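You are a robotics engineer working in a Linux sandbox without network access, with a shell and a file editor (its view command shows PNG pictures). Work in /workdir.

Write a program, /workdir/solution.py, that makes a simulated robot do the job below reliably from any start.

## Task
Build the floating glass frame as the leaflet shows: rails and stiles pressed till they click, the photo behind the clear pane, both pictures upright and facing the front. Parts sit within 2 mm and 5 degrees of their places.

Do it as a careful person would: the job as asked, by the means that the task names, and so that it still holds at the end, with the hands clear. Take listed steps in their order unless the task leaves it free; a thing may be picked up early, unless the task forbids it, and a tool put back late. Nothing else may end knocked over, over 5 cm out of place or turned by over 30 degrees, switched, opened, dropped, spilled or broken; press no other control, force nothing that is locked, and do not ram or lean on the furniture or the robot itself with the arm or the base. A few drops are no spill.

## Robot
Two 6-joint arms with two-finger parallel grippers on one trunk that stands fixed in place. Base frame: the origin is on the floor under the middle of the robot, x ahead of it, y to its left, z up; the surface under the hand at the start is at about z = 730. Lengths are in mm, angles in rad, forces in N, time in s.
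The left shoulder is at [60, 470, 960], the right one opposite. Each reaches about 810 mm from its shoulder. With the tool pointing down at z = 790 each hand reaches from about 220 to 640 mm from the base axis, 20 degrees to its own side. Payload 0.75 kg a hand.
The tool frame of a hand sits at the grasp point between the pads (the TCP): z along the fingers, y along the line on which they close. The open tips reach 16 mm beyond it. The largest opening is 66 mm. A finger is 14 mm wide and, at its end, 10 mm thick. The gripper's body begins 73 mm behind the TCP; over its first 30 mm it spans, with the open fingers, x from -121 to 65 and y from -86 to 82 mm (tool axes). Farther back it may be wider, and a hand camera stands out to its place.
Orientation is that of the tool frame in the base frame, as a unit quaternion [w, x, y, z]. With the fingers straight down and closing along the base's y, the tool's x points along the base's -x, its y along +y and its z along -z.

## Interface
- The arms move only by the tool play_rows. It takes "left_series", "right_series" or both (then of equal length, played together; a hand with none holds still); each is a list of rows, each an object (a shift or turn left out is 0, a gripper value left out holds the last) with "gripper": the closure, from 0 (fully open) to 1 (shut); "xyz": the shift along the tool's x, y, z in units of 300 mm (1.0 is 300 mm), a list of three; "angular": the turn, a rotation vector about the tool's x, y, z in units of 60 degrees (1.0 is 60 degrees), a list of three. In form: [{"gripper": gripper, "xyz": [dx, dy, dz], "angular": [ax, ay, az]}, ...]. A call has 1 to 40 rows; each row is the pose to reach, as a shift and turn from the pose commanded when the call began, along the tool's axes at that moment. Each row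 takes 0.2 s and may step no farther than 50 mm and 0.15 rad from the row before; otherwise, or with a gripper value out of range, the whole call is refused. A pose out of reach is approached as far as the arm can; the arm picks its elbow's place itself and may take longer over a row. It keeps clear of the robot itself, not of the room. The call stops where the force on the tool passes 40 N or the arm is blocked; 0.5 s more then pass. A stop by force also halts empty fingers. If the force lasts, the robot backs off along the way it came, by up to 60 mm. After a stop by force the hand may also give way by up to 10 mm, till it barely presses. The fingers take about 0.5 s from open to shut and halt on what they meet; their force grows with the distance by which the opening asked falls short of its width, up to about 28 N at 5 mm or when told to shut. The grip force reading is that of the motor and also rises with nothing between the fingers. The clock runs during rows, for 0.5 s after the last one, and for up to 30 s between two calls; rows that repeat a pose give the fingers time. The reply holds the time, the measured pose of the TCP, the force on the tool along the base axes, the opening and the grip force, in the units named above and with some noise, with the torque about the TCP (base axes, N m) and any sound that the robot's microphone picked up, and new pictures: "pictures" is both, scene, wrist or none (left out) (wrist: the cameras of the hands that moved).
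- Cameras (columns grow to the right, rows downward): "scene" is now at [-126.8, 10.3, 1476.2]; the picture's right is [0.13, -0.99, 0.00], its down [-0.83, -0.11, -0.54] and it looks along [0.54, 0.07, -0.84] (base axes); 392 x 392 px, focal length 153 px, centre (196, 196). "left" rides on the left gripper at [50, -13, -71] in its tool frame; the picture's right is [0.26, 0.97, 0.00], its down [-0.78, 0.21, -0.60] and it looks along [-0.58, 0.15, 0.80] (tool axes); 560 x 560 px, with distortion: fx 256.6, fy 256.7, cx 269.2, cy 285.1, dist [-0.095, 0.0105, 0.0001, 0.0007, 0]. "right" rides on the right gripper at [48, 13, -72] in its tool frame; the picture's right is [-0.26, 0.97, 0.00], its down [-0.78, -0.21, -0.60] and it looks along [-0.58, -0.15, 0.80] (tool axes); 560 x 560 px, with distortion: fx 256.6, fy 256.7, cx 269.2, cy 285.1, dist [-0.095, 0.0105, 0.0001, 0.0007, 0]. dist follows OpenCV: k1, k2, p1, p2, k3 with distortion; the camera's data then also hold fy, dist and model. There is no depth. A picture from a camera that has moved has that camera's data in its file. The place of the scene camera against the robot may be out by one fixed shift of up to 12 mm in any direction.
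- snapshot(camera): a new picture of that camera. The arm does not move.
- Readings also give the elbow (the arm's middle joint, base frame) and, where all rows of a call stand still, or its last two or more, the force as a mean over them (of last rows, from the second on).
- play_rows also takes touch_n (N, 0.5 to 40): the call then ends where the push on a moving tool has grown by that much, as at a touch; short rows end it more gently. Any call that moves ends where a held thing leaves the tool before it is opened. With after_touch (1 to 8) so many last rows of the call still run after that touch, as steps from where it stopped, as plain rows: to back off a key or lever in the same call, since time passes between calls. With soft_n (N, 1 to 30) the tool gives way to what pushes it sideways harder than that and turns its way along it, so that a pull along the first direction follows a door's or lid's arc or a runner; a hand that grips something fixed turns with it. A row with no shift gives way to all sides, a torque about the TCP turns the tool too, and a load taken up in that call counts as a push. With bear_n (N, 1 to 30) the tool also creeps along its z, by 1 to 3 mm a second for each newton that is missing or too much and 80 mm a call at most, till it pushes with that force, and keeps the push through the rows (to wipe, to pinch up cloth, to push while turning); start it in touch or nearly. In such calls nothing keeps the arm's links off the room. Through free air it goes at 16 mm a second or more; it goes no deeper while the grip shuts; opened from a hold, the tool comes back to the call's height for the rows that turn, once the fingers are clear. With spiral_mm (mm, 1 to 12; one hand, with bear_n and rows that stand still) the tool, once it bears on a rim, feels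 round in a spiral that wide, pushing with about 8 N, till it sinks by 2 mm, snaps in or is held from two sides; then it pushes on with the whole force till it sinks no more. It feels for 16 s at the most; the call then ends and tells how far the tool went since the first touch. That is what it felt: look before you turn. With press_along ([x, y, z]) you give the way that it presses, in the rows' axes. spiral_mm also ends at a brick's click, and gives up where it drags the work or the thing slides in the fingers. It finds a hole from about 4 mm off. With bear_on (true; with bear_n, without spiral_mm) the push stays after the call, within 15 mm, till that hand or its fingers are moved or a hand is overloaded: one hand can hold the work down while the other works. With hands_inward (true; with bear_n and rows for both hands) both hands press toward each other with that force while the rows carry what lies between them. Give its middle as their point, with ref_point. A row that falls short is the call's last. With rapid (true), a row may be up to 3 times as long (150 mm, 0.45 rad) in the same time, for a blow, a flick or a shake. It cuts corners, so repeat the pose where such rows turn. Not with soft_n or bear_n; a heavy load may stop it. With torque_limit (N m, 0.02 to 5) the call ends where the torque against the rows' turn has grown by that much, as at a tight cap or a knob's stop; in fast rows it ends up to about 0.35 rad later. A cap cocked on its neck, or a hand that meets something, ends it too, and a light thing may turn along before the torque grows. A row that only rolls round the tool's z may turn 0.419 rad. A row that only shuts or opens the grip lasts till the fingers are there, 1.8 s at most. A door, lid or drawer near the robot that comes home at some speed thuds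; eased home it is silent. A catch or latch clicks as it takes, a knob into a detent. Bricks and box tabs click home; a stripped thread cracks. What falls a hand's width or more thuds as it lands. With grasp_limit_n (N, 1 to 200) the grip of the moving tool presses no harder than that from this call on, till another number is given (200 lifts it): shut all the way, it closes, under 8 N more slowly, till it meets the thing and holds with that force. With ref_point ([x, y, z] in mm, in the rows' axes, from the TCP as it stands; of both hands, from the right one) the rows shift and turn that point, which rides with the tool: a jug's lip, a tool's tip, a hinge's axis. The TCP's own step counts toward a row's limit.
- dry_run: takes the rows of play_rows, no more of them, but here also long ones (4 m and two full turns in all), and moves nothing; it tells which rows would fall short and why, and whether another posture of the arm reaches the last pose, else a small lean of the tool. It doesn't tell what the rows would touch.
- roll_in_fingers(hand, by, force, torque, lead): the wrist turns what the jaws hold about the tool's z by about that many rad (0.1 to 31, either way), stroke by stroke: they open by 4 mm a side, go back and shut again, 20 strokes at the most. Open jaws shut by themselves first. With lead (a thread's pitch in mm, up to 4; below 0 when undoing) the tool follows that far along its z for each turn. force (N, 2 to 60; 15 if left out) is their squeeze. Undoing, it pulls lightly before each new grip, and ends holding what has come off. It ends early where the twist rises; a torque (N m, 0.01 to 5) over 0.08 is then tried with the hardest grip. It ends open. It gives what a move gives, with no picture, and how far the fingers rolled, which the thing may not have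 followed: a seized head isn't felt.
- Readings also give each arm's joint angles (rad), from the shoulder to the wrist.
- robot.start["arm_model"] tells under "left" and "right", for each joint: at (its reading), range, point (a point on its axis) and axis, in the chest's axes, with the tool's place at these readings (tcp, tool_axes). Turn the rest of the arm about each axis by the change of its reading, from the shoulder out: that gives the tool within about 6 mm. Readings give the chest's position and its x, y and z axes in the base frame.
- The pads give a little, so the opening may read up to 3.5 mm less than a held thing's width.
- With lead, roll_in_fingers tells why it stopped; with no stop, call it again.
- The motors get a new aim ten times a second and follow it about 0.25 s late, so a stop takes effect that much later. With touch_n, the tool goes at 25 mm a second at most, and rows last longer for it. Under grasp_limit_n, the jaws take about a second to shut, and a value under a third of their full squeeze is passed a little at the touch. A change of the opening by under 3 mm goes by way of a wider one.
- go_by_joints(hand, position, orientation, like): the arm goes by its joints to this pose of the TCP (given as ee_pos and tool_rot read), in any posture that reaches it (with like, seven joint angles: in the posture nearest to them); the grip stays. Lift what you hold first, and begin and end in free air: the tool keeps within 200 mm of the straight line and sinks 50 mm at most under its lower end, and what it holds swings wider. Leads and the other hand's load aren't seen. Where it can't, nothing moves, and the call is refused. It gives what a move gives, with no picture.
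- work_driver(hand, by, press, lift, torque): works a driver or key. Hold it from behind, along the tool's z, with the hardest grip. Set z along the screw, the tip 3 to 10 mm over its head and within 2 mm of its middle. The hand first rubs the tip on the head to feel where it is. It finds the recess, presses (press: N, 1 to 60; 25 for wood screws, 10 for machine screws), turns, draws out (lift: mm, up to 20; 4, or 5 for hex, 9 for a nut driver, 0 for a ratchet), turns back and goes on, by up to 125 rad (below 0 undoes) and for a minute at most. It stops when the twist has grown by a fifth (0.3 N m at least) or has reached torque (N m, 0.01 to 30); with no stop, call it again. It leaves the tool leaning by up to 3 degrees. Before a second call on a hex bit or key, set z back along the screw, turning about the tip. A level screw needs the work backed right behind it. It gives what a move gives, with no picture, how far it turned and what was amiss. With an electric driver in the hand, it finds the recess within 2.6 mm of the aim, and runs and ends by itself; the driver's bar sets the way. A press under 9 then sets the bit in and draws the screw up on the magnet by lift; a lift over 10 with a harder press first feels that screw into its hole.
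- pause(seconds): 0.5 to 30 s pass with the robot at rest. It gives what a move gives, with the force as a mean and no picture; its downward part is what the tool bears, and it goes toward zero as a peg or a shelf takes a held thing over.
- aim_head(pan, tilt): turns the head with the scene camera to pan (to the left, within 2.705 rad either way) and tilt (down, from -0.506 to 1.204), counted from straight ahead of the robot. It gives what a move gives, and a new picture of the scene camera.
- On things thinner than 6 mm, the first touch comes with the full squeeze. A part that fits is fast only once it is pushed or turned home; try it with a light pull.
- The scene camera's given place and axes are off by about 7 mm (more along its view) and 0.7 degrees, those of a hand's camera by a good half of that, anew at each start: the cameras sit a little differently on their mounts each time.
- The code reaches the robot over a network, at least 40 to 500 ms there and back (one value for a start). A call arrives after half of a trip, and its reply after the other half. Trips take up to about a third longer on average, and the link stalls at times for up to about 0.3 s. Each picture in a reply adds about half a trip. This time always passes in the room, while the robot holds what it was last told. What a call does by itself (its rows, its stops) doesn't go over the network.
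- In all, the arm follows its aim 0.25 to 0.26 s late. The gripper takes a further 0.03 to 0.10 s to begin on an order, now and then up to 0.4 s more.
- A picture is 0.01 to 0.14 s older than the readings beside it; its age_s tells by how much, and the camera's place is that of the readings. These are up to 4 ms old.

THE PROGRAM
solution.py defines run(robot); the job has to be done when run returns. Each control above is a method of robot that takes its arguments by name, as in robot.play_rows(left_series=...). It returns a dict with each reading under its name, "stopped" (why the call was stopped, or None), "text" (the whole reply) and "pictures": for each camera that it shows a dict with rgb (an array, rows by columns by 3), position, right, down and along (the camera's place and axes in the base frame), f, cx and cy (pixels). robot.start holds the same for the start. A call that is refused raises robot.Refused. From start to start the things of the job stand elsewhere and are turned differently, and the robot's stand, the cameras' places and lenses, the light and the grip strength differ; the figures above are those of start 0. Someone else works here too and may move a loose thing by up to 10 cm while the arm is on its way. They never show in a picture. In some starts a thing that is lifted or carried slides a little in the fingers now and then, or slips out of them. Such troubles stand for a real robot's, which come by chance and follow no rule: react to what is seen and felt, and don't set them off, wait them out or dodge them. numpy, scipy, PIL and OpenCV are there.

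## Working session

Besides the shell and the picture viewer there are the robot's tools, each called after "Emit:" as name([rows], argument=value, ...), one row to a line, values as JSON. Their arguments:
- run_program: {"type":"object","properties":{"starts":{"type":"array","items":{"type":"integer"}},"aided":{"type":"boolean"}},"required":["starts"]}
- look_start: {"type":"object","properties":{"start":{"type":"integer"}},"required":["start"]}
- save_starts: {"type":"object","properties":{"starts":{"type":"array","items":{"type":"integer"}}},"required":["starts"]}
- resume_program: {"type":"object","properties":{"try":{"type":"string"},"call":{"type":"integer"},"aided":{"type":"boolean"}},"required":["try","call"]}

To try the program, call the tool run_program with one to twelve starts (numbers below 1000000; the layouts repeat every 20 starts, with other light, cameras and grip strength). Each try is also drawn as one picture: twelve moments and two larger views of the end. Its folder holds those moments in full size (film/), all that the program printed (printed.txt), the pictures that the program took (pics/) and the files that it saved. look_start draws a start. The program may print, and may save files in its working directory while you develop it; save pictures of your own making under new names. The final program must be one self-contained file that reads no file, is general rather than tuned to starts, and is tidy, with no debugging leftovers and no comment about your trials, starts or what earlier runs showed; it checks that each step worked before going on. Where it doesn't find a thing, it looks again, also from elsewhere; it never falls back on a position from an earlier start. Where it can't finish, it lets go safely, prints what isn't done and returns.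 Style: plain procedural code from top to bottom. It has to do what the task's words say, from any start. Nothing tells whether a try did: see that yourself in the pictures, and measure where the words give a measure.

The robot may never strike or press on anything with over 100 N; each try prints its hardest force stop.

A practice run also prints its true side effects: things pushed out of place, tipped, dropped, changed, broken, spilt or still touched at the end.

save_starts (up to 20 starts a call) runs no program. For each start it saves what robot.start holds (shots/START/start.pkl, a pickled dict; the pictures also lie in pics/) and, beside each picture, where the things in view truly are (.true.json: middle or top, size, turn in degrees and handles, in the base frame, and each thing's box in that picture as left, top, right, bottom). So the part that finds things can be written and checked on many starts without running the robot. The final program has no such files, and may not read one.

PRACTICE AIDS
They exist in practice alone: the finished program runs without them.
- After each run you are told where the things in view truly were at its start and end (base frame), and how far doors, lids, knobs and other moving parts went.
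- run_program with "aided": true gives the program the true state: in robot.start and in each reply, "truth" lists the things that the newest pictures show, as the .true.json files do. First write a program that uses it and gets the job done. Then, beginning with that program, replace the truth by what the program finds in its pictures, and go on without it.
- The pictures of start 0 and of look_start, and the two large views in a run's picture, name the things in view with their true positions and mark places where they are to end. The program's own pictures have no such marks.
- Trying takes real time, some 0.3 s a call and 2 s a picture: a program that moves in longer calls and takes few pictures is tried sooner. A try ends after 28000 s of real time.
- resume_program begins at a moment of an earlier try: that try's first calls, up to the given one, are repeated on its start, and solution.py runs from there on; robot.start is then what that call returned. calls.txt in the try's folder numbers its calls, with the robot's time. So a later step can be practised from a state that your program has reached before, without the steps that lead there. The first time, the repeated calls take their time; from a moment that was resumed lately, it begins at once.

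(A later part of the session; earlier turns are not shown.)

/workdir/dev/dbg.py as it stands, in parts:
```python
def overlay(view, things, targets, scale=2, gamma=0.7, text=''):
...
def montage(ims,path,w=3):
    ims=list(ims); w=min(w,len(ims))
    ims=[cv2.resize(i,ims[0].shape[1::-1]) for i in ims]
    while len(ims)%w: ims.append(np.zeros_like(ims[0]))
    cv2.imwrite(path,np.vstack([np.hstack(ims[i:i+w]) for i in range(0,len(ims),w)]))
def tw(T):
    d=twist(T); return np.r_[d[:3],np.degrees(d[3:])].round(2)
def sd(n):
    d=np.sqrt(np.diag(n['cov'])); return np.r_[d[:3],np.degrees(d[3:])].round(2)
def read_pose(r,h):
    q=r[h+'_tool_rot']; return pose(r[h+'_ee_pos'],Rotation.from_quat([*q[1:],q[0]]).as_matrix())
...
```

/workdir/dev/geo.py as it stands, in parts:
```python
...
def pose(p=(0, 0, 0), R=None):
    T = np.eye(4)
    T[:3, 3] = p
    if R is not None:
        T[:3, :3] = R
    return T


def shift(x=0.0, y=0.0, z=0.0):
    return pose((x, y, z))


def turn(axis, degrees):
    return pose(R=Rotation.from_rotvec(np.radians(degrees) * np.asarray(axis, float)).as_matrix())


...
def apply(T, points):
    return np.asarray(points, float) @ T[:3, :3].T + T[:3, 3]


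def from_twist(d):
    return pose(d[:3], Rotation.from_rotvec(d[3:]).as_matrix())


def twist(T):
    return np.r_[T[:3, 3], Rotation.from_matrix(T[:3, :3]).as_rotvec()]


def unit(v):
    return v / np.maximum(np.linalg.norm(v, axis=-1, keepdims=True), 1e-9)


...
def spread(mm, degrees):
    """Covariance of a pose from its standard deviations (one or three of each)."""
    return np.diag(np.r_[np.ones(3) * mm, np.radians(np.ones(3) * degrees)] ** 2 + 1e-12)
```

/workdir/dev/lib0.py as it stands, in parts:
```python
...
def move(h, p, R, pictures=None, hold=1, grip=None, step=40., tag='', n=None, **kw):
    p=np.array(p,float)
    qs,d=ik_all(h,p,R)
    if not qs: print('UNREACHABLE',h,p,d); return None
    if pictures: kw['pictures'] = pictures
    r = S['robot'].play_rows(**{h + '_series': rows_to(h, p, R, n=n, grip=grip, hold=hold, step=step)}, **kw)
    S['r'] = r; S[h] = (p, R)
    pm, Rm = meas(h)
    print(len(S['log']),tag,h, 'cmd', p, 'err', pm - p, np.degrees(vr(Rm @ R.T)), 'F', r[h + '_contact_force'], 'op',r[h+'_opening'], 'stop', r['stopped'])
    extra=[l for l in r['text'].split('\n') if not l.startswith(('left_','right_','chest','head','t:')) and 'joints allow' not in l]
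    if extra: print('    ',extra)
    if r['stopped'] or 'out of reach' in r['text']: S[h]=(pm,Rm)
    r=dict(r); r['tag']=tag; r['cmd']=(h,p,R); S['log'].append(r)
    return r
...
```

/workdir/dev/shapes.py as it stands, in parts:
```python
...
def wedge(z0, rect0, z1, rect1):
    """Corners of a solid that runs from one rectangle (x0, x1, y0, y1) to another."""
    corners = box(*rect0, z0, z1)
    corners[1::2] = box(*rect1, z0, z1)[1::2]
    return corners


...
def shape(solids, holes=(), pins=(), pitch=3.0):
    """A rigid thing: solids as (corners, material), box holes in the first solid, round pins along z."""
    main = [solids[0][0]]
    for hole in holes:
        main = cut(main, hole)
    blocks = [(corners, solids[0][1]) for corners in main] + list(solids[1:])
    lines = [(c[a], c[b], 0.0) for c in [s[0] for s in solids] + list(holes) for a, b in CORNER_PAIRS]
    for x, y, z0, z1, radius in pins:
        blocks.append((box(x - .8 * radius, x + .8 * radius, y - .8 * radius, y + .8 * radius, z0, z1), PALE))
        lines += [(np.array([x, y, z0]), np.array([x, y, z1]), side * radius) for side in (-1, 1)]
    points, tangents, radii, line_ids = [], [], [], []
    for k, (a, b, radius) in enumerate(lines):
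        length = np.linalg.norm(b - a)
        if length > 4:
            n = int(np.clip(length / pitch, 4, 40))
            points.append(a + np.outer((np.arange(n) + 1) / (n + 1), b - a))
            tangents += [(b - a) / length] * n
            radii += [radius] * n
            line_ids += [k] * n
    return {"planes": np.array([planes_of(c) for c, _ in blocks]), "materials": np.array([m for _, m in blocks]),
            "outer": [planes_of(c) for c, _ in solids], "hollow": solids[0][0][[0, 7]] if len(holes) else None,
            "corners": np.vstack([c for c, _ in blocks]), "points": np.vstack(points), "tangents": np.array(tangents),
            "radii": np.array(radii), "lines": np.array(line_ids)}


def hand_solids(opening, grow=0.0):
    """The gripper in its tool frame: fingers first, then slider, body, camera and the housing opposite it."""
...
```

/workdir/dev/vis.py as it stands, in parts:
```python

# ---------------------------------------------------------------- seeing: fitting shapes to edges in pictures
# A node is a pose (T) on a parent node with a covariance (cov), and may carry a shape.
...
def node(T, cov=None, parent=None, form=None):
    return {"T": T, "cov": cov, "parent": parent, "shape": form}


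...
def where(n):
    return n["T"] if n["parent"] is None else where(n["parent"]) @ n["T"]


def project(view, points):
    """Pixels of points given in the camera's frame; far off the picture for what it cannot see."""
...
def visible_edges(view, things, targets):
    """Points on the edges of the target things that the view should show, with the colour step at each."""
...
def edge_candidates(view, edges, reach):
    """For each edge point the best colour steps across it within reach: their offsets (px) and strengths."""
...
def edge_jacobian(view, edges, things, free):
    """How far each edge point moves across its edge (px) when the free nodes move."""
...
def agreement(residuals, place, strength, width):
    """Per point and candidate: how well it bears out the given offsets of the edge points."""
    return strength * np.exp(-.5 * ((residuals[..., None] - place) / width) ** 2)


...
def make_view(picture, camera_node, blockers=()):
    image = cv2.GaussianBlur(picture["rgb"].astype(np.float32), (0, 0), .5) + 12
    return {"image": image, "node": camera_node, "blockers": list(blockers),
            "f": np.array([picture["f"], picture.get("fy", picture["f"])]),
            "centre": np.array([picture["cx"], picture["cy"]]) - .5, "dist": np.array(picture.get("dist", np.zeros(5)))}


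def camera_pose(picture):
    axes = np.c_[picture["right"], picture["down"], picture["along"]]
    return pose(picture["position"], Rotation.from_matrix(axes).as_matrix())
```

View /workdir/pics/a.png

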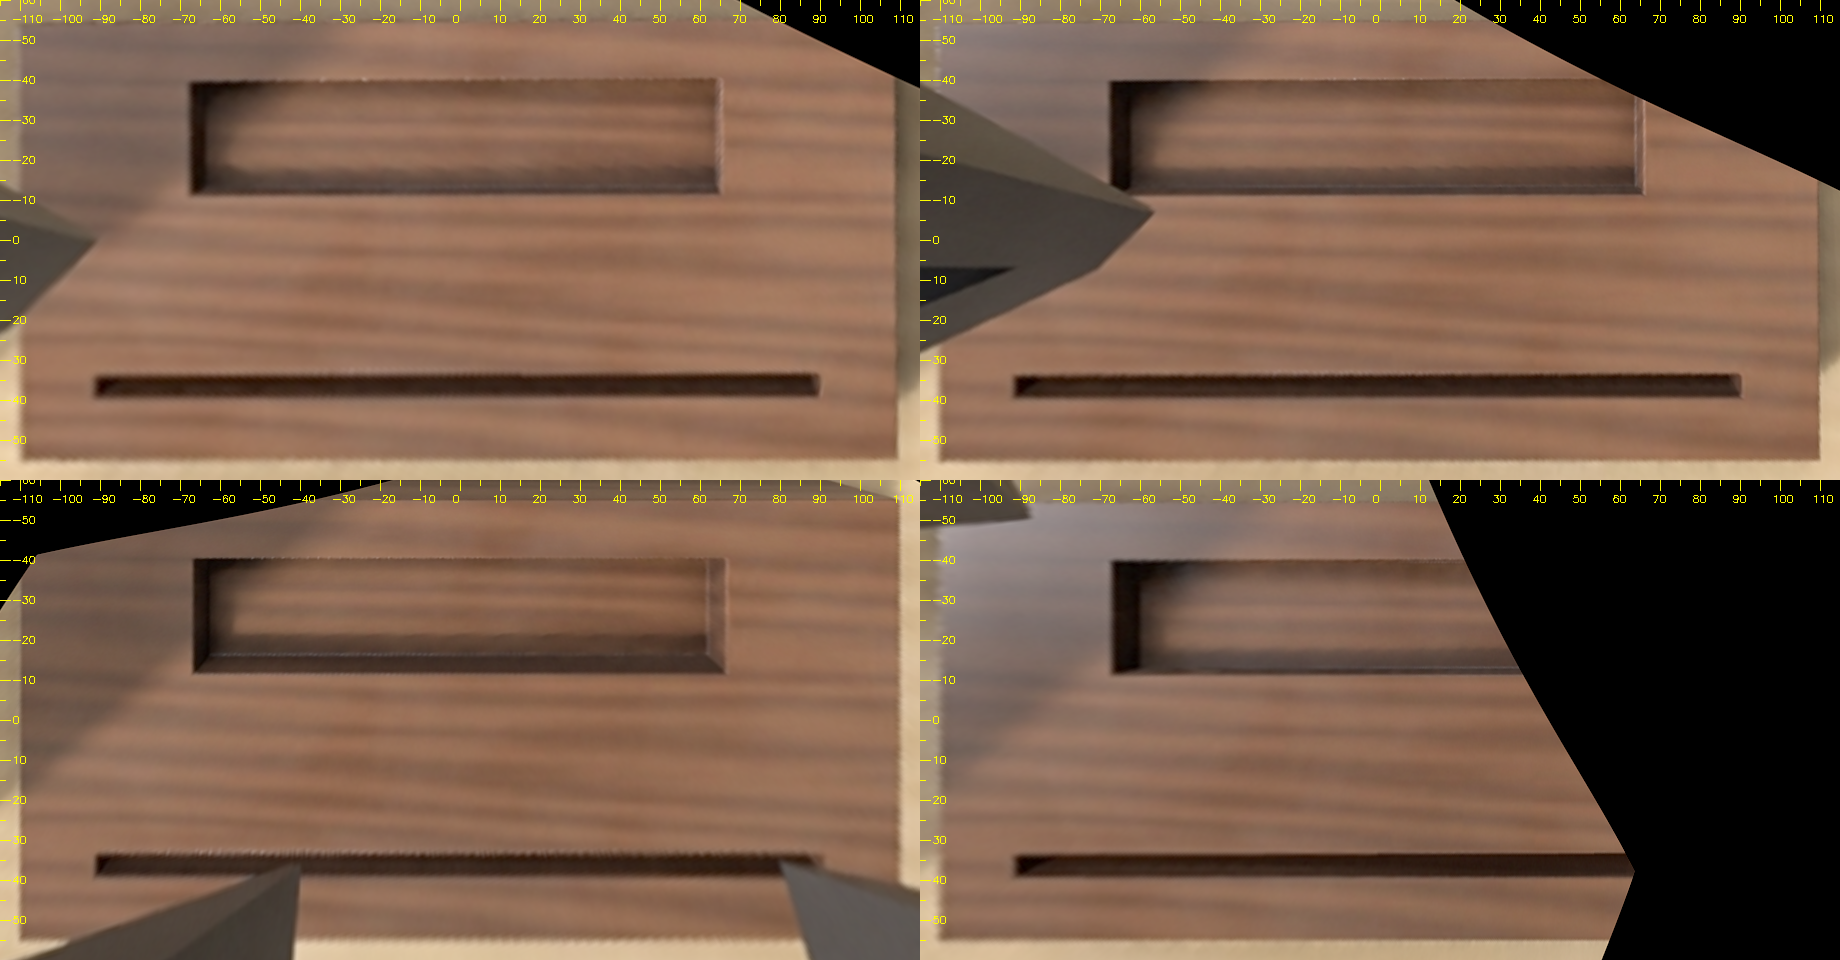

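```bash
cd /workdir; cat >> dev/dbg.py <<'E'
def bundle(views, things, targets, free, builders={}, dims={}, intr=False, iters=4, extra=(), reach=3, quiet=False):
    """offline: free nodes + named dimensions (builders: index of thing -> f(dims) -> shape) + intrinsics per camera name"""
    names=list(dims); start=[n['T'] for n in free]; d0=dict(dims)
    cams=sorted({v.get('name','c') for v in views}) if intr else []
    i0={c:[np.r_[v['f'][0],v['centre'],v['dist'][0]] for v in views if v.get('name','c')==c][0] for c in cams}
    for it in range(iters):
        for k,b in builders.items(): things[k]['shape']=b(dims)
        rows=[];res=[];W=[];info=[]
        for vi,v in enumerate(views):
            e=visible_edges(v,things,targets)
            if not len(e['owner']): continue
            J=edge_jacobian(v,e,things,free); cam=where(v['node']); loc=apply(inv(cam),e['points'])
            Jd=np.zeros((len(J),len(names)+4*len(cams)+1))
            for k,b in builders.items():
                m=np.flatnonzero(e['owner']==k)
                if not len(m): continue
                T=where(things[k]); f0=things[k]['shape']
                def pts(f):
                    P=apply(T,f['points']); t=f['tangents']@T[:3,:3].T
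                    return P+f['radii'][:,None]*unit(np.cross(t,P-cam[:3,3]))
                P0=pts(f0); idx=np.linalg.norm(P0[None]-e['points'][m][:,None],axis=2).argmin(1)
                for j,nm in enumerate(names):
                    f1=b({**dims,nm:dims[nm]+1e-3}); s=1e-3
                    if len(f1['points'])!=len(P0): f1=b({**dims,nm:dims[nm]-1e-3}); s=-1e-3
                    Jd[m,j]=np.sum((project(v,apply(inv(cam),pts(f1)[idx]))-e['pixels'][m])*e['across'][m],1)/s
            if intr:
                o=len(names)+4*cams.index(v.get('name','c'))
                for j,w in enumerate(({**v,'f':v['f']+1e-3},{**v,'centre':v['centre']+[1e-3,0]},{**v,'centre':v['centre']+[0,1e-3]},{**v,'dist':v['dist']+[1e-3,0,0,0,0]})):
                    Jd[:,o+j]=np.sum((project(w,loc)-e['pixels'])*e['across'],1)/1e-3
            lum=COLOURS.mean(1); Jd[:,-1]=np.tanh(lum[e['sides'][:,0]]-lum[e['sides'][:,1]])*('bias' in extra)
            pl,st=edge_candidates(v,e,reach); a=agreement(np.zeros(len(pl)),pl,st,1.0 if it<iters-2 else .7); b_=a.argmax(1); ar=np.arange(len(pl))
            _,li,mem=np.unique(e['line'],return_inverse=True,return_counts=True)
            rows.append(np.c_[J,Jd]); res.append(pl[ar,b_]); W.append(a[ar,b_]/(.09+mem[li]*.04)); info.append(np.c_[np.full(len(pl),vi),e['line']])
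        A=np.vstack(rows); r=np.concatenate(res); w=np.concatenate(W); n=A.shape[1]; Pm=np.zeros((n,n)); back=np.zeros(n)
        for k,nd in enumerate(free): Pm[6*k:6*k+6,6*k:6*k+6]=np.linalg.inv(nd['cov']); back[6*k:6*k+6]=twist(inv(nd['T'])@start[k])
        o=6*len(free)
        for j,nm in enumerate(names): Pm[o+j,o+j]=1/4; back[o+j]=d0[nm]-dims[nm]
        o2=o+len(names)
        for j in range(4*len(cams)): Pm[o2+j,o2+j]=1/(25,25,25,.0004)[j%4]
        Pm[-1,-1]=1
        H=Pm+A.T@(A*w[:,None]); x=np.linalg.solve(H,Pm@back+A.T@(w*r)); s=np.sqrt(np.diag(np.linalg.inv(H)))
        for k,nd in enumerate(free): nd['T']=nd['T']@from_twist(x[6*k:6*k+6])
        for j,nm in enumerate(names): dims[nm]+=x[o+j]
        for v in views if intr else ():
            y=x[o2+4*cams.index(v.get('name','c')):][:4]; v['f']=v['f']+y[0]; v['centre']=v['centre']+y[1:3]; v['dist']=v['dist']+[y[3],0,0,0,0]
    rr=r-A@x
    if not quiet:
        print('rms',np.sqrt(np.sum(w*rr**2)/w.sum()).round(3),'bias %.2f+-%.2f'%(x[-1],s[-1]))
        print(' '.join('%s=%.2f(%.2f)'%(nm,dims[nm],s[o+j]) for j,nm in enumerate(names)))
        for j,c in enumerate(cams):
            v=[v for v in views if v.get('name','c')==c][0]; print(c,'df,dcx,dcy,dk1',(np.r_[v['f'][0],v['centre'],v['dist'][0]]-i0[c])*[1,1,1,100],s[o2+4*j:][:4]*[1,1,1,100])
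    for k,b in builders.items(): things[k]['shape']=b(dims)
    return np.vstack(info),rr,w
def hand_view(r,h,T0=None,cov=None,mount=None,grow=6):
    p=r['pictures'][h]; T=read_pose(r,h)
    tool=node(T@(np.eye(4) if T0 is None else T0),spread(7,2.5) if cov is None else cov)
    cam=node(inv(T)@camera_pose(p),parent=tool) if mount is None else node(mount,parent=tool)
    hand=node(np.eye(4),parent=tool,form=shape([(c,HAND) for c in hand_solids(r[h+'_opening'],grow)]))
    v=make_view(p,cam,[hand]); v['name']=h; v['tool']=tool; v['read']=T; v['r']=r
    return v
E
cat > dev/a1.py <<'E'
for f in ('geo','shapes','vis','dbg'): exec(open(f'dev/{f}.py').read())
def plinth(d): return shape([(box(-55,55,-110,110,-20,0),WALNUT)],[box(d['p0'],d['p1'],-d['pl'],d['pl'],-d['pd'],0),box(d['s0'],d['s1'],-d['sl'],d['sl'],-12,0)])
dims=dict(p0=-40.4,p1=-11.6,pl=66.5,pd=6,s0=33,s1=39,sl=90.5)
BD=shape([(box(-175,175,-400,400,-9,0),BOARD)],pitch=12)
L=pickle.load(open('runs/004_start0/log.pkl','rb')); L5=pickle.load(open('runs/005_start0/log.pkl','rb'))
pl=node(shift(475,50,759),form=plinth(dims)); bd=node(shift(425,50,739),form=BD)
V=[]
for r in [L[i] for i in (1,2,3,4,5)]+[L5[i] for i in (2,27,33,45)]:
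    v=hand_view(r,'left',shift(-10,2,2)@turn(Y,1.7),spread(4,1.5)); c=v['tool']['cov']
    q=fit([v],[pl,bd],[pl],[v['tool']],(30,14,5,3)); v['tool']['cov']=c
    print(q,tw(inv(v['read'])@v['tool']['T'])); V.append(v)
bundle(V,[pl,bd],[pl],[v['tool'] for v in V],{0:plinth},dims,extra=['bias'])
bundle(V,[pl,bd],[pl],[v['tool'] for v in V],{0:plinth},dims,intr=True,extra=['bias'])
for v in V: print(tw(inv(v['read'])@v['tool']['T']))
montage([overlay(v,[pl,bd],[pl,bd],1.5) for v in (V[1],V[3],V[5],V[6])],'pics/a.png',2)
E
python3 dev/a1.py
```

```text
[(0.8960573476702509, 250)] [-8.8   5.73  1.44  0.69  1.45 -0.85]
[(0.9411764705882353, 256)] [-9.08  3.56  1.33  0.13  1.25 -0.86]
[(0.8908045977011494, 155)] [-9.4   3.01  1.76 -0.23  1.23 -0.88]
[(0.9509803921568627, 291)] [-14.84   4.42   3.08  -0.95   0.44  -0.85]
[(0.9269406392694064, 203)] [-9.    0.03  1.79  1.24  1.04 -0.77]
[(0.8458498023715415, 214)] [-7.17  5.75  0.12  0.6   1.49 -0.86]
[(0.9844559585492227, 190)] [-8.51  3.34  1.03  0.44  1.49 -1.  ]
[(0.990909090909091, 218)] [-8.26  3.4   1.08  0.33  1.36 -0.93]
[(0.9591836734693877, 141)] [-8.19  3.31  1.8   0.65  1.38 -1.02]
rms 0.214 bias -0.06+-0.11
p0=-40.39(0.06) p1=-11.44(0.08) pl=66.57(0.08) pd=6.00(2.00) s0=33.30(0.12) s1=39.19(0.07) sl=91.02(0.10)
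rms 0.202 bias -0.10+-0.11
p0=-40.41(0.06) p1=-11.42(0.09) pl=66.70(0.08) pd=6.00(2.00) s0=33.28(0.12) s1=39.22(0.08) sl=91.05(0.10)
left df,dcx,dcy,dk1 [1.41 0.6  0.08 0.2 ] [0.86 0.75 1.19 0.07]
[-8.4   5.79 -0.17  0.58  1.61 -0.94]
[-8.67  3.82  0.27  0.1   1.37 -0.93]
[-9.02  3.42  0.68  0.13  1.45 -0.86]
[-14.46   4.42   2.11  -1.04   0.52  -0.94]
[-8.28  0.63  0.54  1.43  1.02 -0.9 ]
[-5.86  6.02 -0.77  0.51  1.33 -0.87]
[-8.06  4.12 -0.08  0.71  1.54 -1.11]
[-8.    3.55  0.11  0.31  1.47 -1.03]
[-7.48  4.22  0.86  1.    1.35 -1.09]
```

View /workdir/pics/a.png

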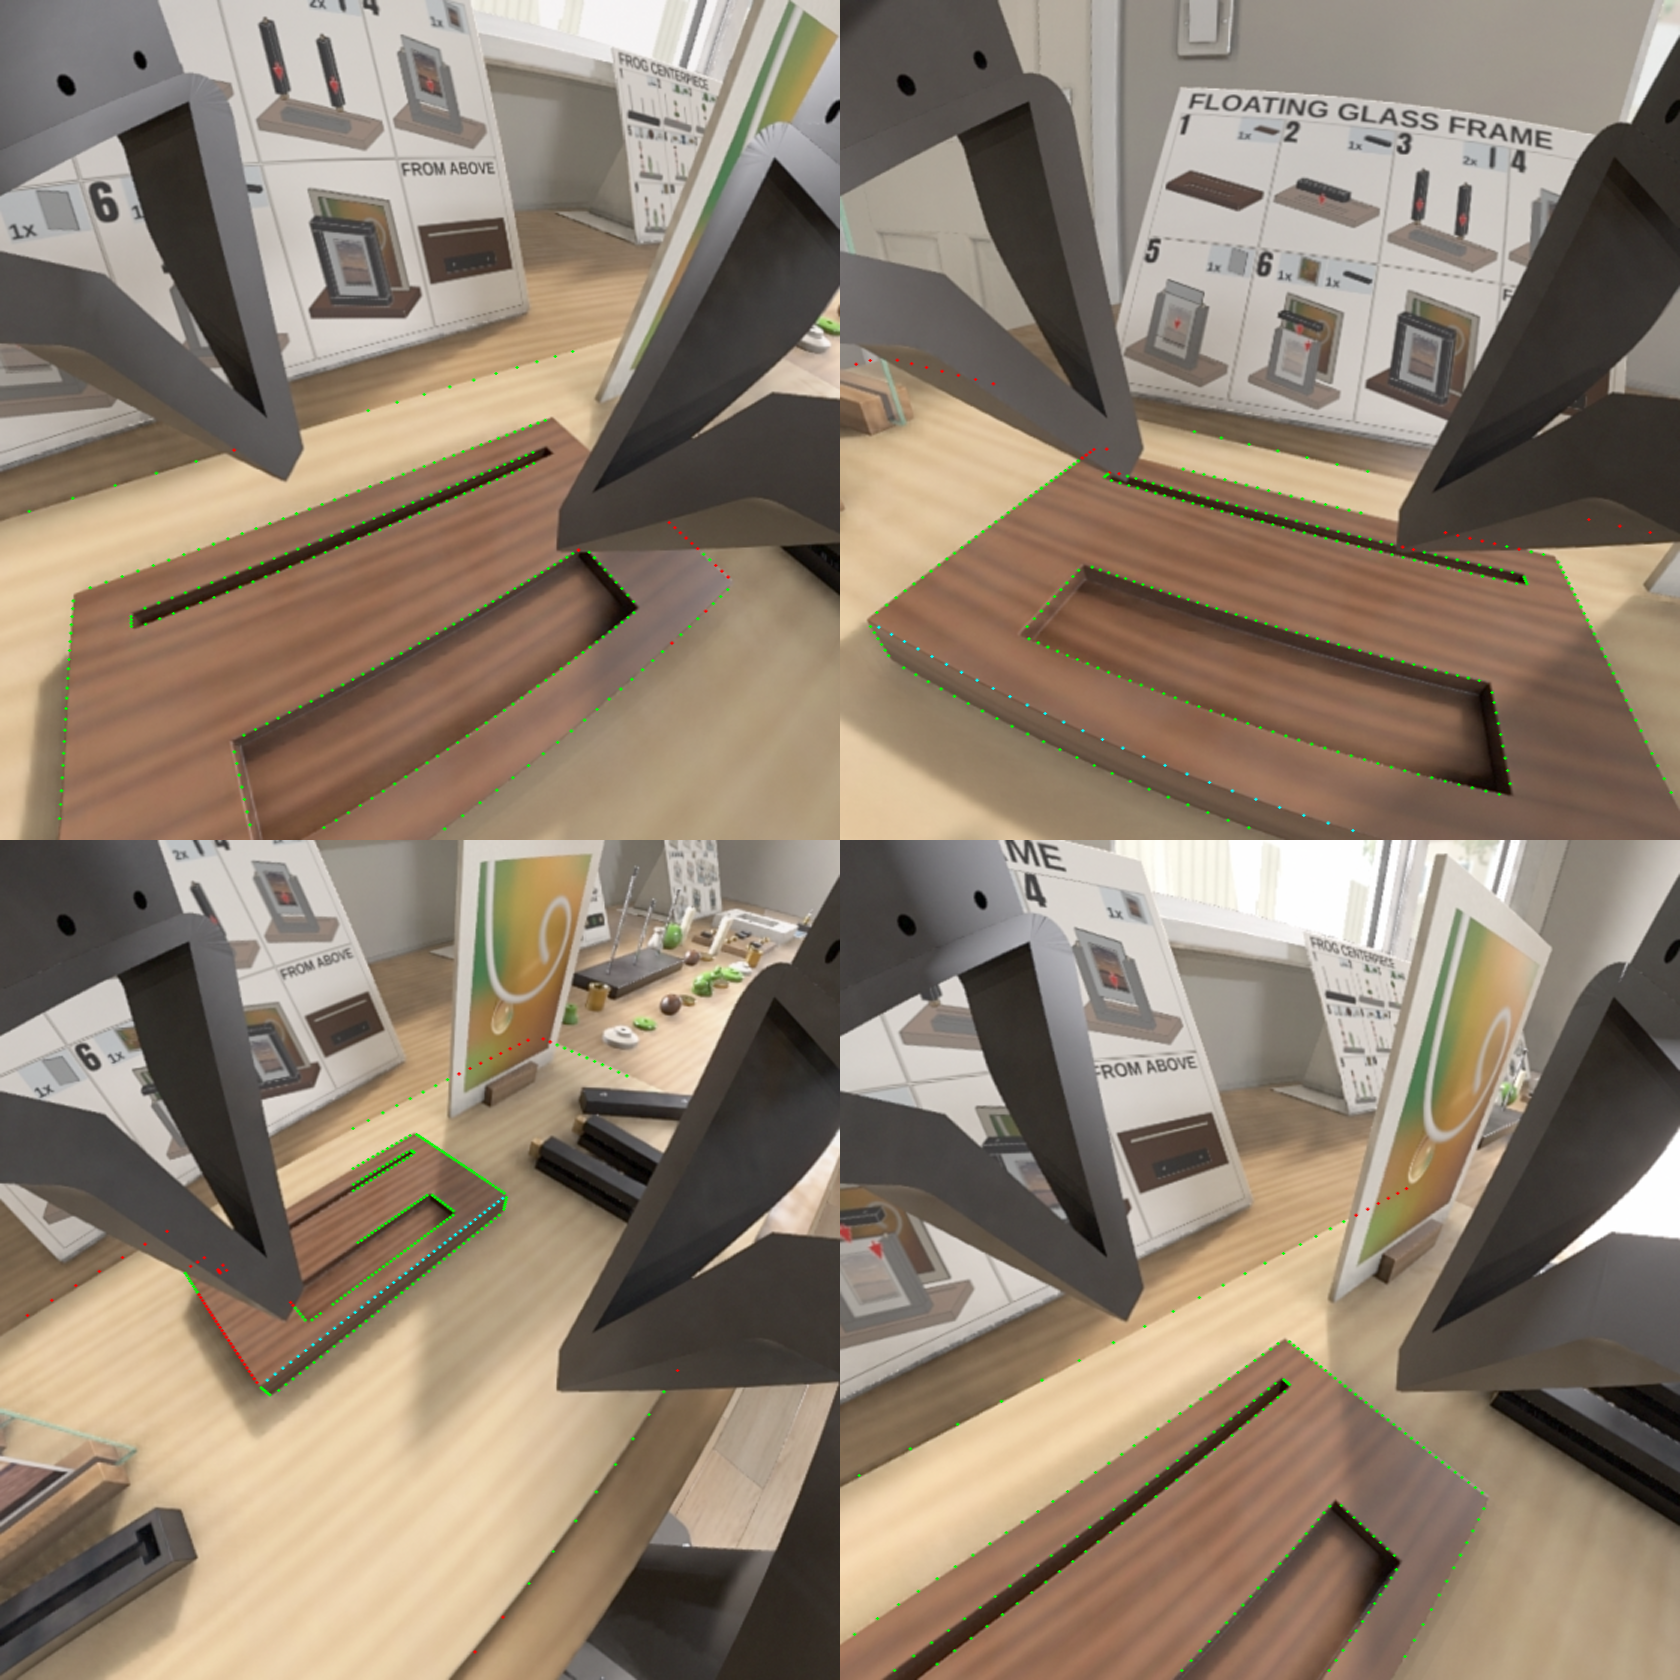

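```bash
cd /workdir; cat > dev/a2.py <<'E'
for f in ('geo','shapes','vis','dbg'): exec(open(f'dev/{f}.py').read())
def finger(d,side):
    return shape([(wedge(-28,(d['xf'],d['xn'],d['yi'],d['yo']),16,(-d['w'],d['w'],d['y0'],d['y1']))*[1,side,1],BLACK),
                  (wedge(-60,(-38,27,4,32),-24,(-27,16,2,25))*[1,side,1],HAND)],pitch=1.5)
dims=dict(xf=-23,xn=13,yi=5,yo=21,w=4.7,y0=0,y1=1)
L=pickle.load(open('runs/005_start0/log.pkl','rb'))
MOUNT={h:pose([48.8,s*12.4,-72.0],Rotation.from_matrix(np.c_[[-s*.256,.967,0],np.cross([-.577,-s*.153,.802],[-s*.256,.967,0]),[-.577,-s*.153,.802]]).as_matrix()) for h,s in (('left',-1),('right',1))}
print(MOUNT)
def setup(r,h,cam):
    F=[node(shift(0,s*r[h+'_opening']/2,0),form=finger(dims,s)) for s in (-1,1)]
    v=make_view(r['pictures'][h],cam); v['name']=h
    return v,F
ims=[]
for h,idx in (('left',(2,3,4)),('right',(21,22,23))):
    for i in idx:
        cam=node(MOUNT[h],spread(4,.5)); v,F=setup(L[i],h,cam)
        q=fit([v],F,F,[cam],(35,14,5,3)); print(h,q,cam['T'][:3,3],tw(inv(MOUNT[h])@cam['T']))
        ims.append(overlay(v,F,F,1))
montage(ims,'pics/a.png',3)
E
python3 dev/a2.py
```

```text
{'left': array([[  0.26,  -0.78,  -0.58,  48.8 ],
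       [  0.97,   0.21,   0.15, -12.4 ],
       [ -0.  ,  -0.6 ,   0.8 , -72.  ],
       [  0.  ,   0.  ,   0.  ,   1.  ]]), 'right': array([[ -0.26,  -0.78,  -0.58,  48.8 ],
       [  0.97,  -0.21,  -0.15,  12.4 ],
       [  0.  ,  -0.6 ,   0.8 , -72.  ],
       [  0.  ,   0.  ,   0.  ,   1.  ]])}
left [(0.3392857142857143, 19), (0.12280701754385964, 7)] [ 49.81  -8.53 -69.12] [ 4.   -1.71  2.32  0.1   0.09  0.2 ]
left [(0.3888888888888889, 21), (0.19298245614035087, 11)] [ 50.08 -11.45 -70.53] [ 1.24 -1.67  0.59 -0.33  0.37  0.01]
left [(0.54, 27), (0.14285714285714285, 8)] [ 50.25 -11.95 -70.33] [ 0.8  -2.03  0.57 -0.08 -0.23 -0.6 ]
right [(0.8363636363636363, 46), (0.9038461538461539, 47)] [ 47.37  16.62 -77.88] [ 4.45  3.75 -4.54 -0.03 -0.33  0.38]
right [(0.8703703703703703, 47), (1.0, 50)] [ 46.98  16.51 -78.36] [ 4.44  4.37 -4.68  0.26 -0.34  0.36]
right [(0.7592592592592593, 41), (0.9523809523809523, 40)] [ 46.92  16.33 -78.41] [ 4.28  4.48 -4.65  0.3  -0.26  0.41]
```

View /workdir/pics/a.png

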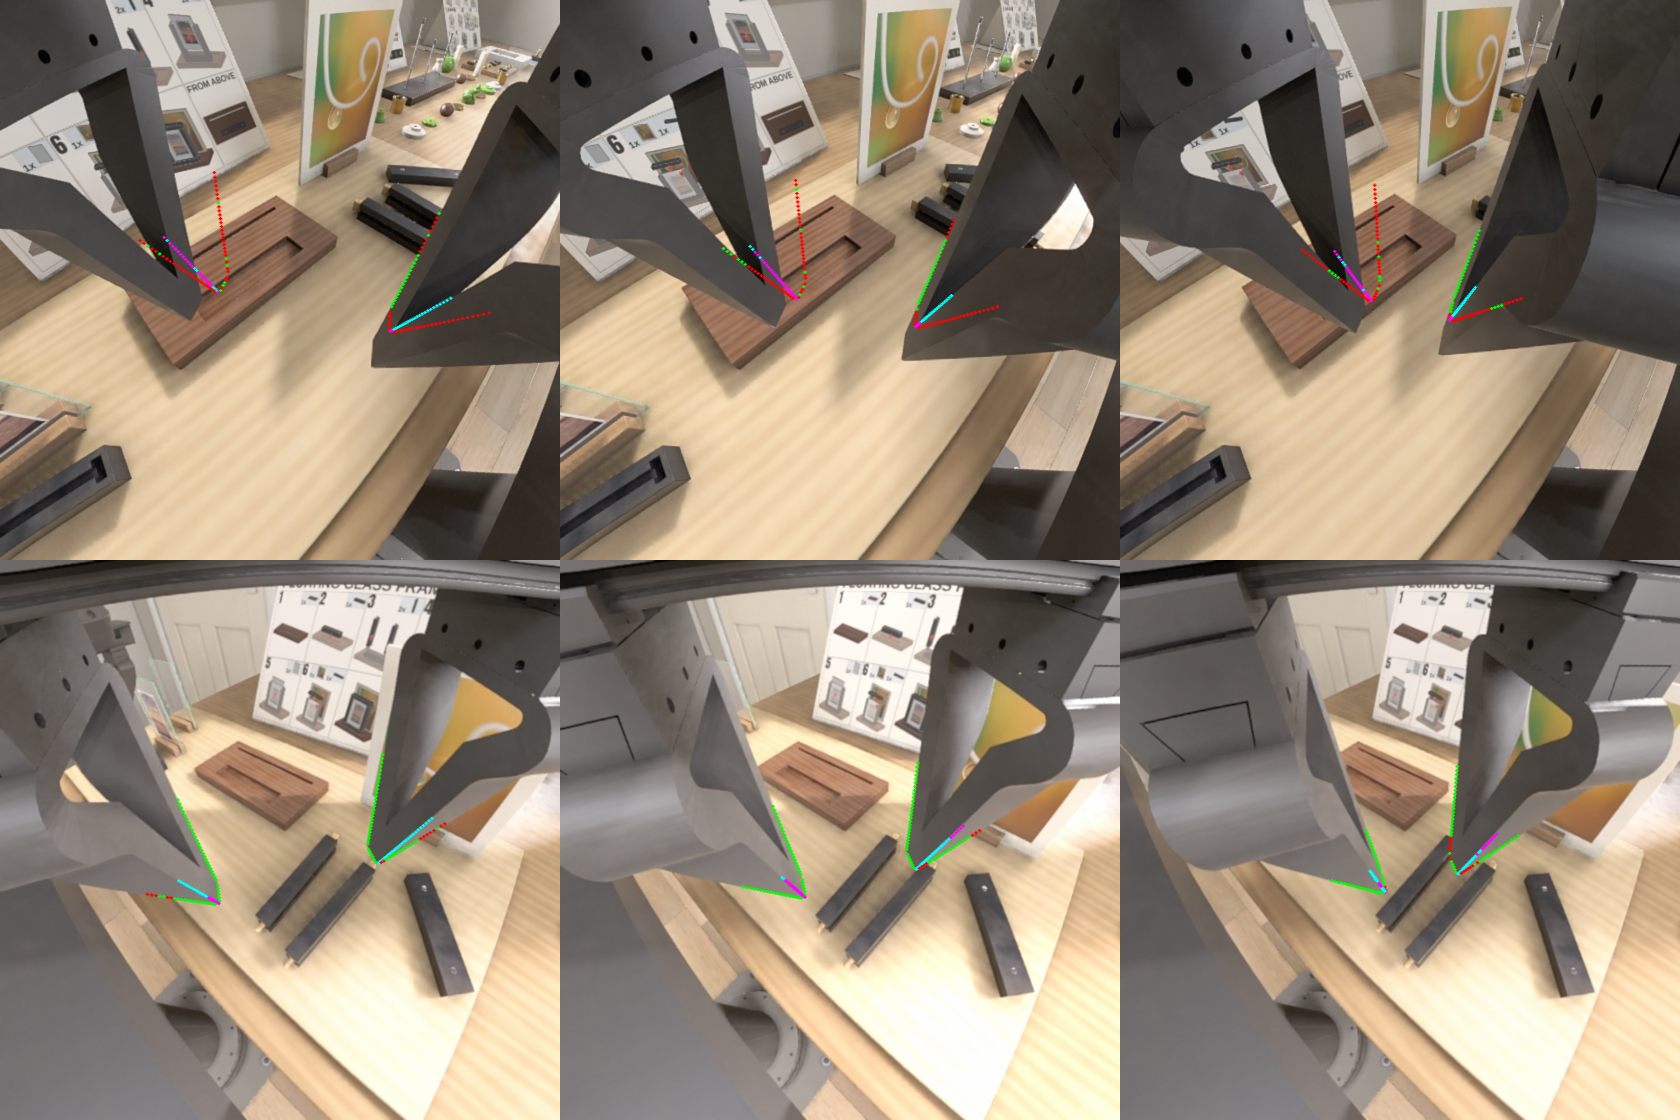

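```bash
cd /workdir; cat > dev/a2.py <<'E'
for f in ('geo','shapes','vis','dbg'): exec(open(f'dev/{f}.py').read())
def finger(d,side):
    return shape([(wedge(-28,(d['xf'],d['xn'],d['yi'],d['yo']),16,(-d['w'],d['w'],d['y0'],d['y1']))*[1,side,1],BLACK),
                  (wedge(-60,(-38,27,4,32),-24,(-27,16,2,25))*[1,side,1],HAND)],pitch=1.5)
dims=dict(xf=-23,xn=13,yi=5,yo=21,w=4.7,y0=0,y1=1)
L=pickle.load(open('runs/005_start0/log.pkl','rb'))
MOUNT={h:pose([48.8,s*12.4,-72.0],Rotation.from_matrix(np.c_[[-s*.256,.967,0],np.cross([-.577,-s*.153,.802],[-s*.256,.967,0]),[-.577,-s*.153,.802]]).as_matrix()) for h,s in (('left',-1),('right',1))}
def setup(r,h,cam):
    F=[node(shift(0,s*r[h+'_opening']/2,0),form=finger(dims,s)) for s in (-1,1)]
    v=make_view(r['pictures'][h],cam); v['name']=h
    return v,F
out={}
for h in HANDS:
  A=[]
  for s in range(20):
    r=pickle.load(open(f'shots/{s}/start.pkl','rb')); best=None
    for k in range(3):
        cam=node(MOUNT[h],spread(6,.5)); v,F=setup(r,h,cam)
        q=fit([v],F,F,[cam],(55,14,5,3)); sc=q[0][0]+q[1][0]
        if best is None or sc>best[0]: best=(sc,cam['T'])
        if sc>1.5: break
    rep=inv(read_pose(r,h))@camera_pose(r['pictures'][h])
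    print(h,s,k,'%.2f'%best[0],best[1][:3,3],rep[:3,3],tw(inv(MOUNT[h])@best[1])[3:]); out[h,s]=best
    if best[0]>1.3: A.append(best[1][:3,3])
  print(np.mean(A,0),np.std(A,0))
pickle.dump(out,open('dev/mounts.pkl','wb'))
E
python3 dev/a2.py
```

```text
left 0 0 1.85 [ 35.56 -14.11 -69.55] [ 50.4  -12.6  -70.23] [0.14 0.23 0.12]
left 1 0 1.53 [ 41.94 -10.09 -66.69] [ 49.11 -12.94 -71.22] [0.6  0.63 0.23]
left 2 0 1.68 [ 46.21 -11.4  -73.54] [ 48.43 -12.18 -71.84] [-0.28  0.63 -0.24]
left 3 0 1.94 [ 42.2  -10.19 -69.29] [ 49.25 -12.68 -71.54] [0.38 0.55 0.27]
left 4 0 1.93 [ 50.79 -13.3  -77.24] [ 48.66 -12.25 -71.84] [-0.13  0.79 -0.18]
left 5 0 1.91 [ 42.8  -10.47 -70.  ] [ 47.77 -12.38 -71.75] [-0.16  0.47 -0.03]
left 6 0 1.83 [ 39.14 -12.66 -73.3 ] [ 48.15 -11.83 -71.41] [0.2  0.29 0.14]
left 7 0 1.87 [ 49.24 -13.8  -78.92] [ 47.53 -12.48 -71.54] [0.06 0.5  0.09]
left 8 0 1.89 [ 47.17 -12.2  -76.25] [ 48.27 -14.03 -71.13] [ 0.08  0.43 -0.18]
left 9 0 1.96 [ 49.18 -10.06 -81.7 ] [ 47.7  -13.63 -70.43] [0.14 0.23 0.17]
left 10 0 1.95 [ 43.6  -11.2  -71.27] [ 47.73 -12.54 -71.87] [ 0.02  0.31 -0.37]
left 11 0 2.00 [ 42.96 -17.02 -70.46] [ 48.43 -12.03 -71.71] [ 0.66  0.29 -0.23]
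left 12 0 2.00 [ 38.36 -14.88 -64.33] [ 47.6  -13.53 -71.78] [ 0.35  0.38 -0.13]
left 13 0 1.87 [ 45.26 -15.34 -75.98] [ 47.88 -13.4  -71.92] [-0.05  0.34 -0.08]
left 14 0 1.82 [ 49.55 -14.41 -78.59] [ 49.11 -12.79 -71.89] [0.25 0.44 0.32]
left 15 0 1.85 [ 48.38 -14.83 -76.87] [ 48.04 -13.64 -71.19] [-0.01  0.49 -0.5 ]
left 16 0 1.78 [ 40.3   -7.58 -66.27] [ 47.6  -12.72 -71.42] [-0.01  0.33  0.23]
left 17 0 1.98 [ 46.17  -9.64 -76.82] [ 47.72 -12.5  -71.61] [-0.18  0.55  0.12]
left 18 0 1.92 [ 43.21 -15.59 -72.52] [ 48.03 -13.88 -71.46] [ 0.24  0.4  -0.21]
left 19 0 1.79 [ 41.61 -13.81 -71.57] [ 48.65 -13.28 -71.85] [-0.14  0.42 -0.33]
[ 44.18 -12.63 -73.06] [4.05 2.4  4.56]
right 0 0 1.93 [ 47.05  16.75 -78.01] [ 48.86  12.21 -72.81] [ 0.15 -0.42  0.34]
right 1 0 1.96 [ 43.78  13.31 -67.64] [ 47.76  11.86 -72.99] [ 0.09 -0.64 -0.13]
right 2 0 1.88 [ 38.63  15.23 -67.4 ] [ 48.91  12.01 -72.81] [ 0.16 -0.37 -0.35]
right 3 0 1.96 [ 47.53  14.6  -77.63] [ 48.06  12.11 -72.72] [ 0.48 -0.42 -0.21]
right 4 0 1.81 [ 41.14  16.25 -72.28] [ 48.91  12.12 -72.61] [ 0.15 -0.42 -0.  ]
right 5 0 1.96 [ 39.06  14.6  -63.82] [ 49.18  13.06 -72.49] [ 0.07 -0.79  0.39]
right 6 0 1.88 [ 44.12  19.4  -74.75] [ 49.48  12.32 -72.61] [ 0.17 -0.25  0.33]
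right 7 0 1.89 [ 45.97  14.18 -73.05] [ 49.31  13.56 -72.89] [ 0.05 -0.29  0.45]
right 8 0 1.96 [ 44.33  16.34 -72.33] [ 46.96  13.36 -72.76] [ 0.32 -0.59  0.25]
right 9 0 1.89 [ 40.44   9.89 -70.6 ] [ 47.1   13.06 -72.71] [-0.03 -0.52  0.14]
right 10 0 1.91 [ 41.82  15.75 -67.91] [ 48.91  13.26 -72.69] [ 0.24 -0.62  0.12]
right 11 0 1.98 [ 47.03  14.58 -80.76] [ 48.76  12.37 -72.74] [ 0.14 -0.32  0.05]
right 12 0 1.89 [ 44.65  10.56 -71.22] [ 47.84  13.92 -72.83] [ 0.03 -0.56  0.27]
right 13 0 1.83 [ 37.89   7.28 -64.02] [ 47.8   13.07 -72.76] [ 0.07 -0.68  0.31]
right 14 0 1.80 [ 52.98  16.73 -77.16] [ 48.11  11.95 -72.84] [ 0.15 -0.61 -0.22]
right 15 0 1.96 [ 43.24  10.61 -71.15] [ 47.7   13.85 -73.11] [ 0.11 -0.57 -0.32]
right 16 0 1.74 [ 46.78  12.85 -72.24] [ 48.51  13.71 -72.72] [ 0.18 -0.2  -0.23]
right 17 0 1.73 [ 39.76   8.18 -71.74] [ 49.2   13.62 -72.62] [-0.26 -0.21 -0.07]
right 18 0 2.00 [ 46.31  10.4  -72.08] [ 47.78  13.82 -72.83] [ 0.2  -0.42  0.21]
right 19 0 1.94 [ 44.62  13.07 -71.15] [ 47.3   12.91 -72.84] [ 0.03 -0.47 -0.11]
[ 43.86  13.53 -71.85] [3.63 3.09 4.31]
```

```bash
cd /workdir; cat > dev/a3.py <<'E'
for f in ('geo','shapes','vis','dbg'): exec(open(f'dev/{f}.py').read())
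def finger(d,side):
    return shape([(wedge(-28,(d['xf'],d['xn'],d['yi'],d['yo']),16,(d['w0'],d['w1'],d['y0'],d['y1']))*[1,side,1],BLACK),
                  (wedge(-60,(-34,31,4,32),-24,(-23,20,2,25))*[1,side,1],HAND)],pitch=1.5)
dims=dict(xf=-18.6,xn=17.4,yi=5,yo=21,w0=-.3,w1=9.1,y0=0,y1=1)
L=pickle.load(open('runs/005_start0/log.pkl','rb'))
MOUNT={h:pose([48.4,s*12.9,-72.1],Rotation.from_matrix(np.c_[[-s*.256,.967,0],np.cross([-.577,-s*.153,.802],[-s*.256,.967,0]),[-.577,-s*.153,.802]]).as_matrix()) for h,s in (('left',-1),('right',1))}
M=pickle.load(open('dev/mounts.pkl','rb'))
F=[node(shift(0,s*33,0),form=finger(dims,s)) for s in (-1,1)]
V=[];cams=[]
for (h,s),(sc,T) in M.items():
    r=pickle.load(open(f'shots/{s}/start.pkl','rb'))
    cam=node(shift(4.4,0,0)@T,spread(4,.4)); v=make_view(r['pictures'][h],cam); v['name']=h; V.append(v); cams.append(cam); v['prior']=MOUNT[h]
import functools
src=open('dev/dbg.py').read().replace("start=[n['T'] for n in free]; d0","start=[v['prior'] for v in views]; d0"); exec(src)
bundle(V,F,F,cams,{0:lambda d:finger(d,-1),1:lambda d:finger(d,1)},dims,iters=6)
for h in HANDS:
    A=np.array([tw(inv(MOUNT[h])@v['node']['T']) for v in V if v['name']==h]); print(h,A.mean(0),A.std(0))
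for h,idx in (('left',(2,3,4,5)),('right',(21,22,23,24))):
    for i in idx:
        cam=node(shift(4.4,0,0)@M[h,0][1],spread(4,.4)); r=L[i]
        F=[node(shift(0,s*r[h+'_opening']/2,0),form=finger(dims,s)) for s in (-1,1)]
        v=make_view(r['pictures'][h],cam); q=fit([v],F,F,[cam],(14,5,3)); print(h,r[h+'_opening'],np.round(q,2).ravel(),cam['T'][:3,3],tw(inv(MOUNT[h])@cam['T']),sd(cam))
E
python3 dev/a3.py
```

```text
rms 0.196 bias 0.00+-1.00
xf=-16.35(0.63) xn=17.51(0.57) yi=3.84(0.26) yo=20.62(0.36) w0=-1.21(0.60) w1=8.76(0.57) y0=-0.18(0.22) y1=1.25(0.25)
left [ 1.3   0.49 -0.09  0.05 -0.1  -0.1 ] [2.35 1.76 5.64 0.23 0.17 0.23]
right [-0.43 -0.19  0.85  0.05  0.11  0.12] [2.58 1.97 5.41 0.17 0.15 0.26]
left 65.8 [ 0.94 49.    0.95 52.  ] [ 39.84 -13.21 -69.02] [-2.49  4.74  7.37  0.07 -0.22 -0.  ] [0.4  0.25 0.15 0.18 0.23 0.07]
left 46.1 [ 1.   51.    0.96 51.  ] [ 39.84 -13.05 -69.43] [-2.34  5.01  7.06  0.18 -0.3  -0.04] [0.36 0.27 0.21 0.19 0.23 0.08]
left 30.2 [ 1.   48.    0.85 44.  ] [ 39.98 -12.82 -69.6 ] [-2.08  5.05  6.87  0.15 -0.47 -0.04] [0.37 0.33 0.33 0.23 0.24 0.11]
left 16.0 [ 1.   19.    0.79 41.  ] [ 40.01 -14.17 -69.22] [-3.37  4.53  6.96 -0.18  0.32 -0.31] [0.39 0.49 0.83 0.26 0.29 0.16]
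right 66.1 [ 0.81 46.    0.93 51.  ] [ 51.14  15.79 -77.46] [ 2.09  0.48 -6.32  0.17 -0.02  0.4 ] [0.49 0.36 0.2  0.22 0.26 0.09]
right 46.0 [ 0.86 48.    1.   54.  ] [ 50.86  15.61 -77.2 ] [ 1.99  0.58 -5.92  0.29  0.02  0.36] [0.47 0.39 0.27 0.24 0.26 0.11]
right 29.9 [ 0.77 43.    1.   49.  ] [ 50.45  15.31 -76.17] [ 1.8   0.35 -4.82  0.29  0.1   0.27] [0.42 0.4  0.41 0.25 0.25 0.14]
right 16.9 [ 0.73 41.    0.88 22.  ] [ 50.7   16.24 -77.13] [ 2.64  0.54 -5.87  0.22 -0.3   0.48] [0.43 0.54 1.26 0.28 0.29 0.19]
```

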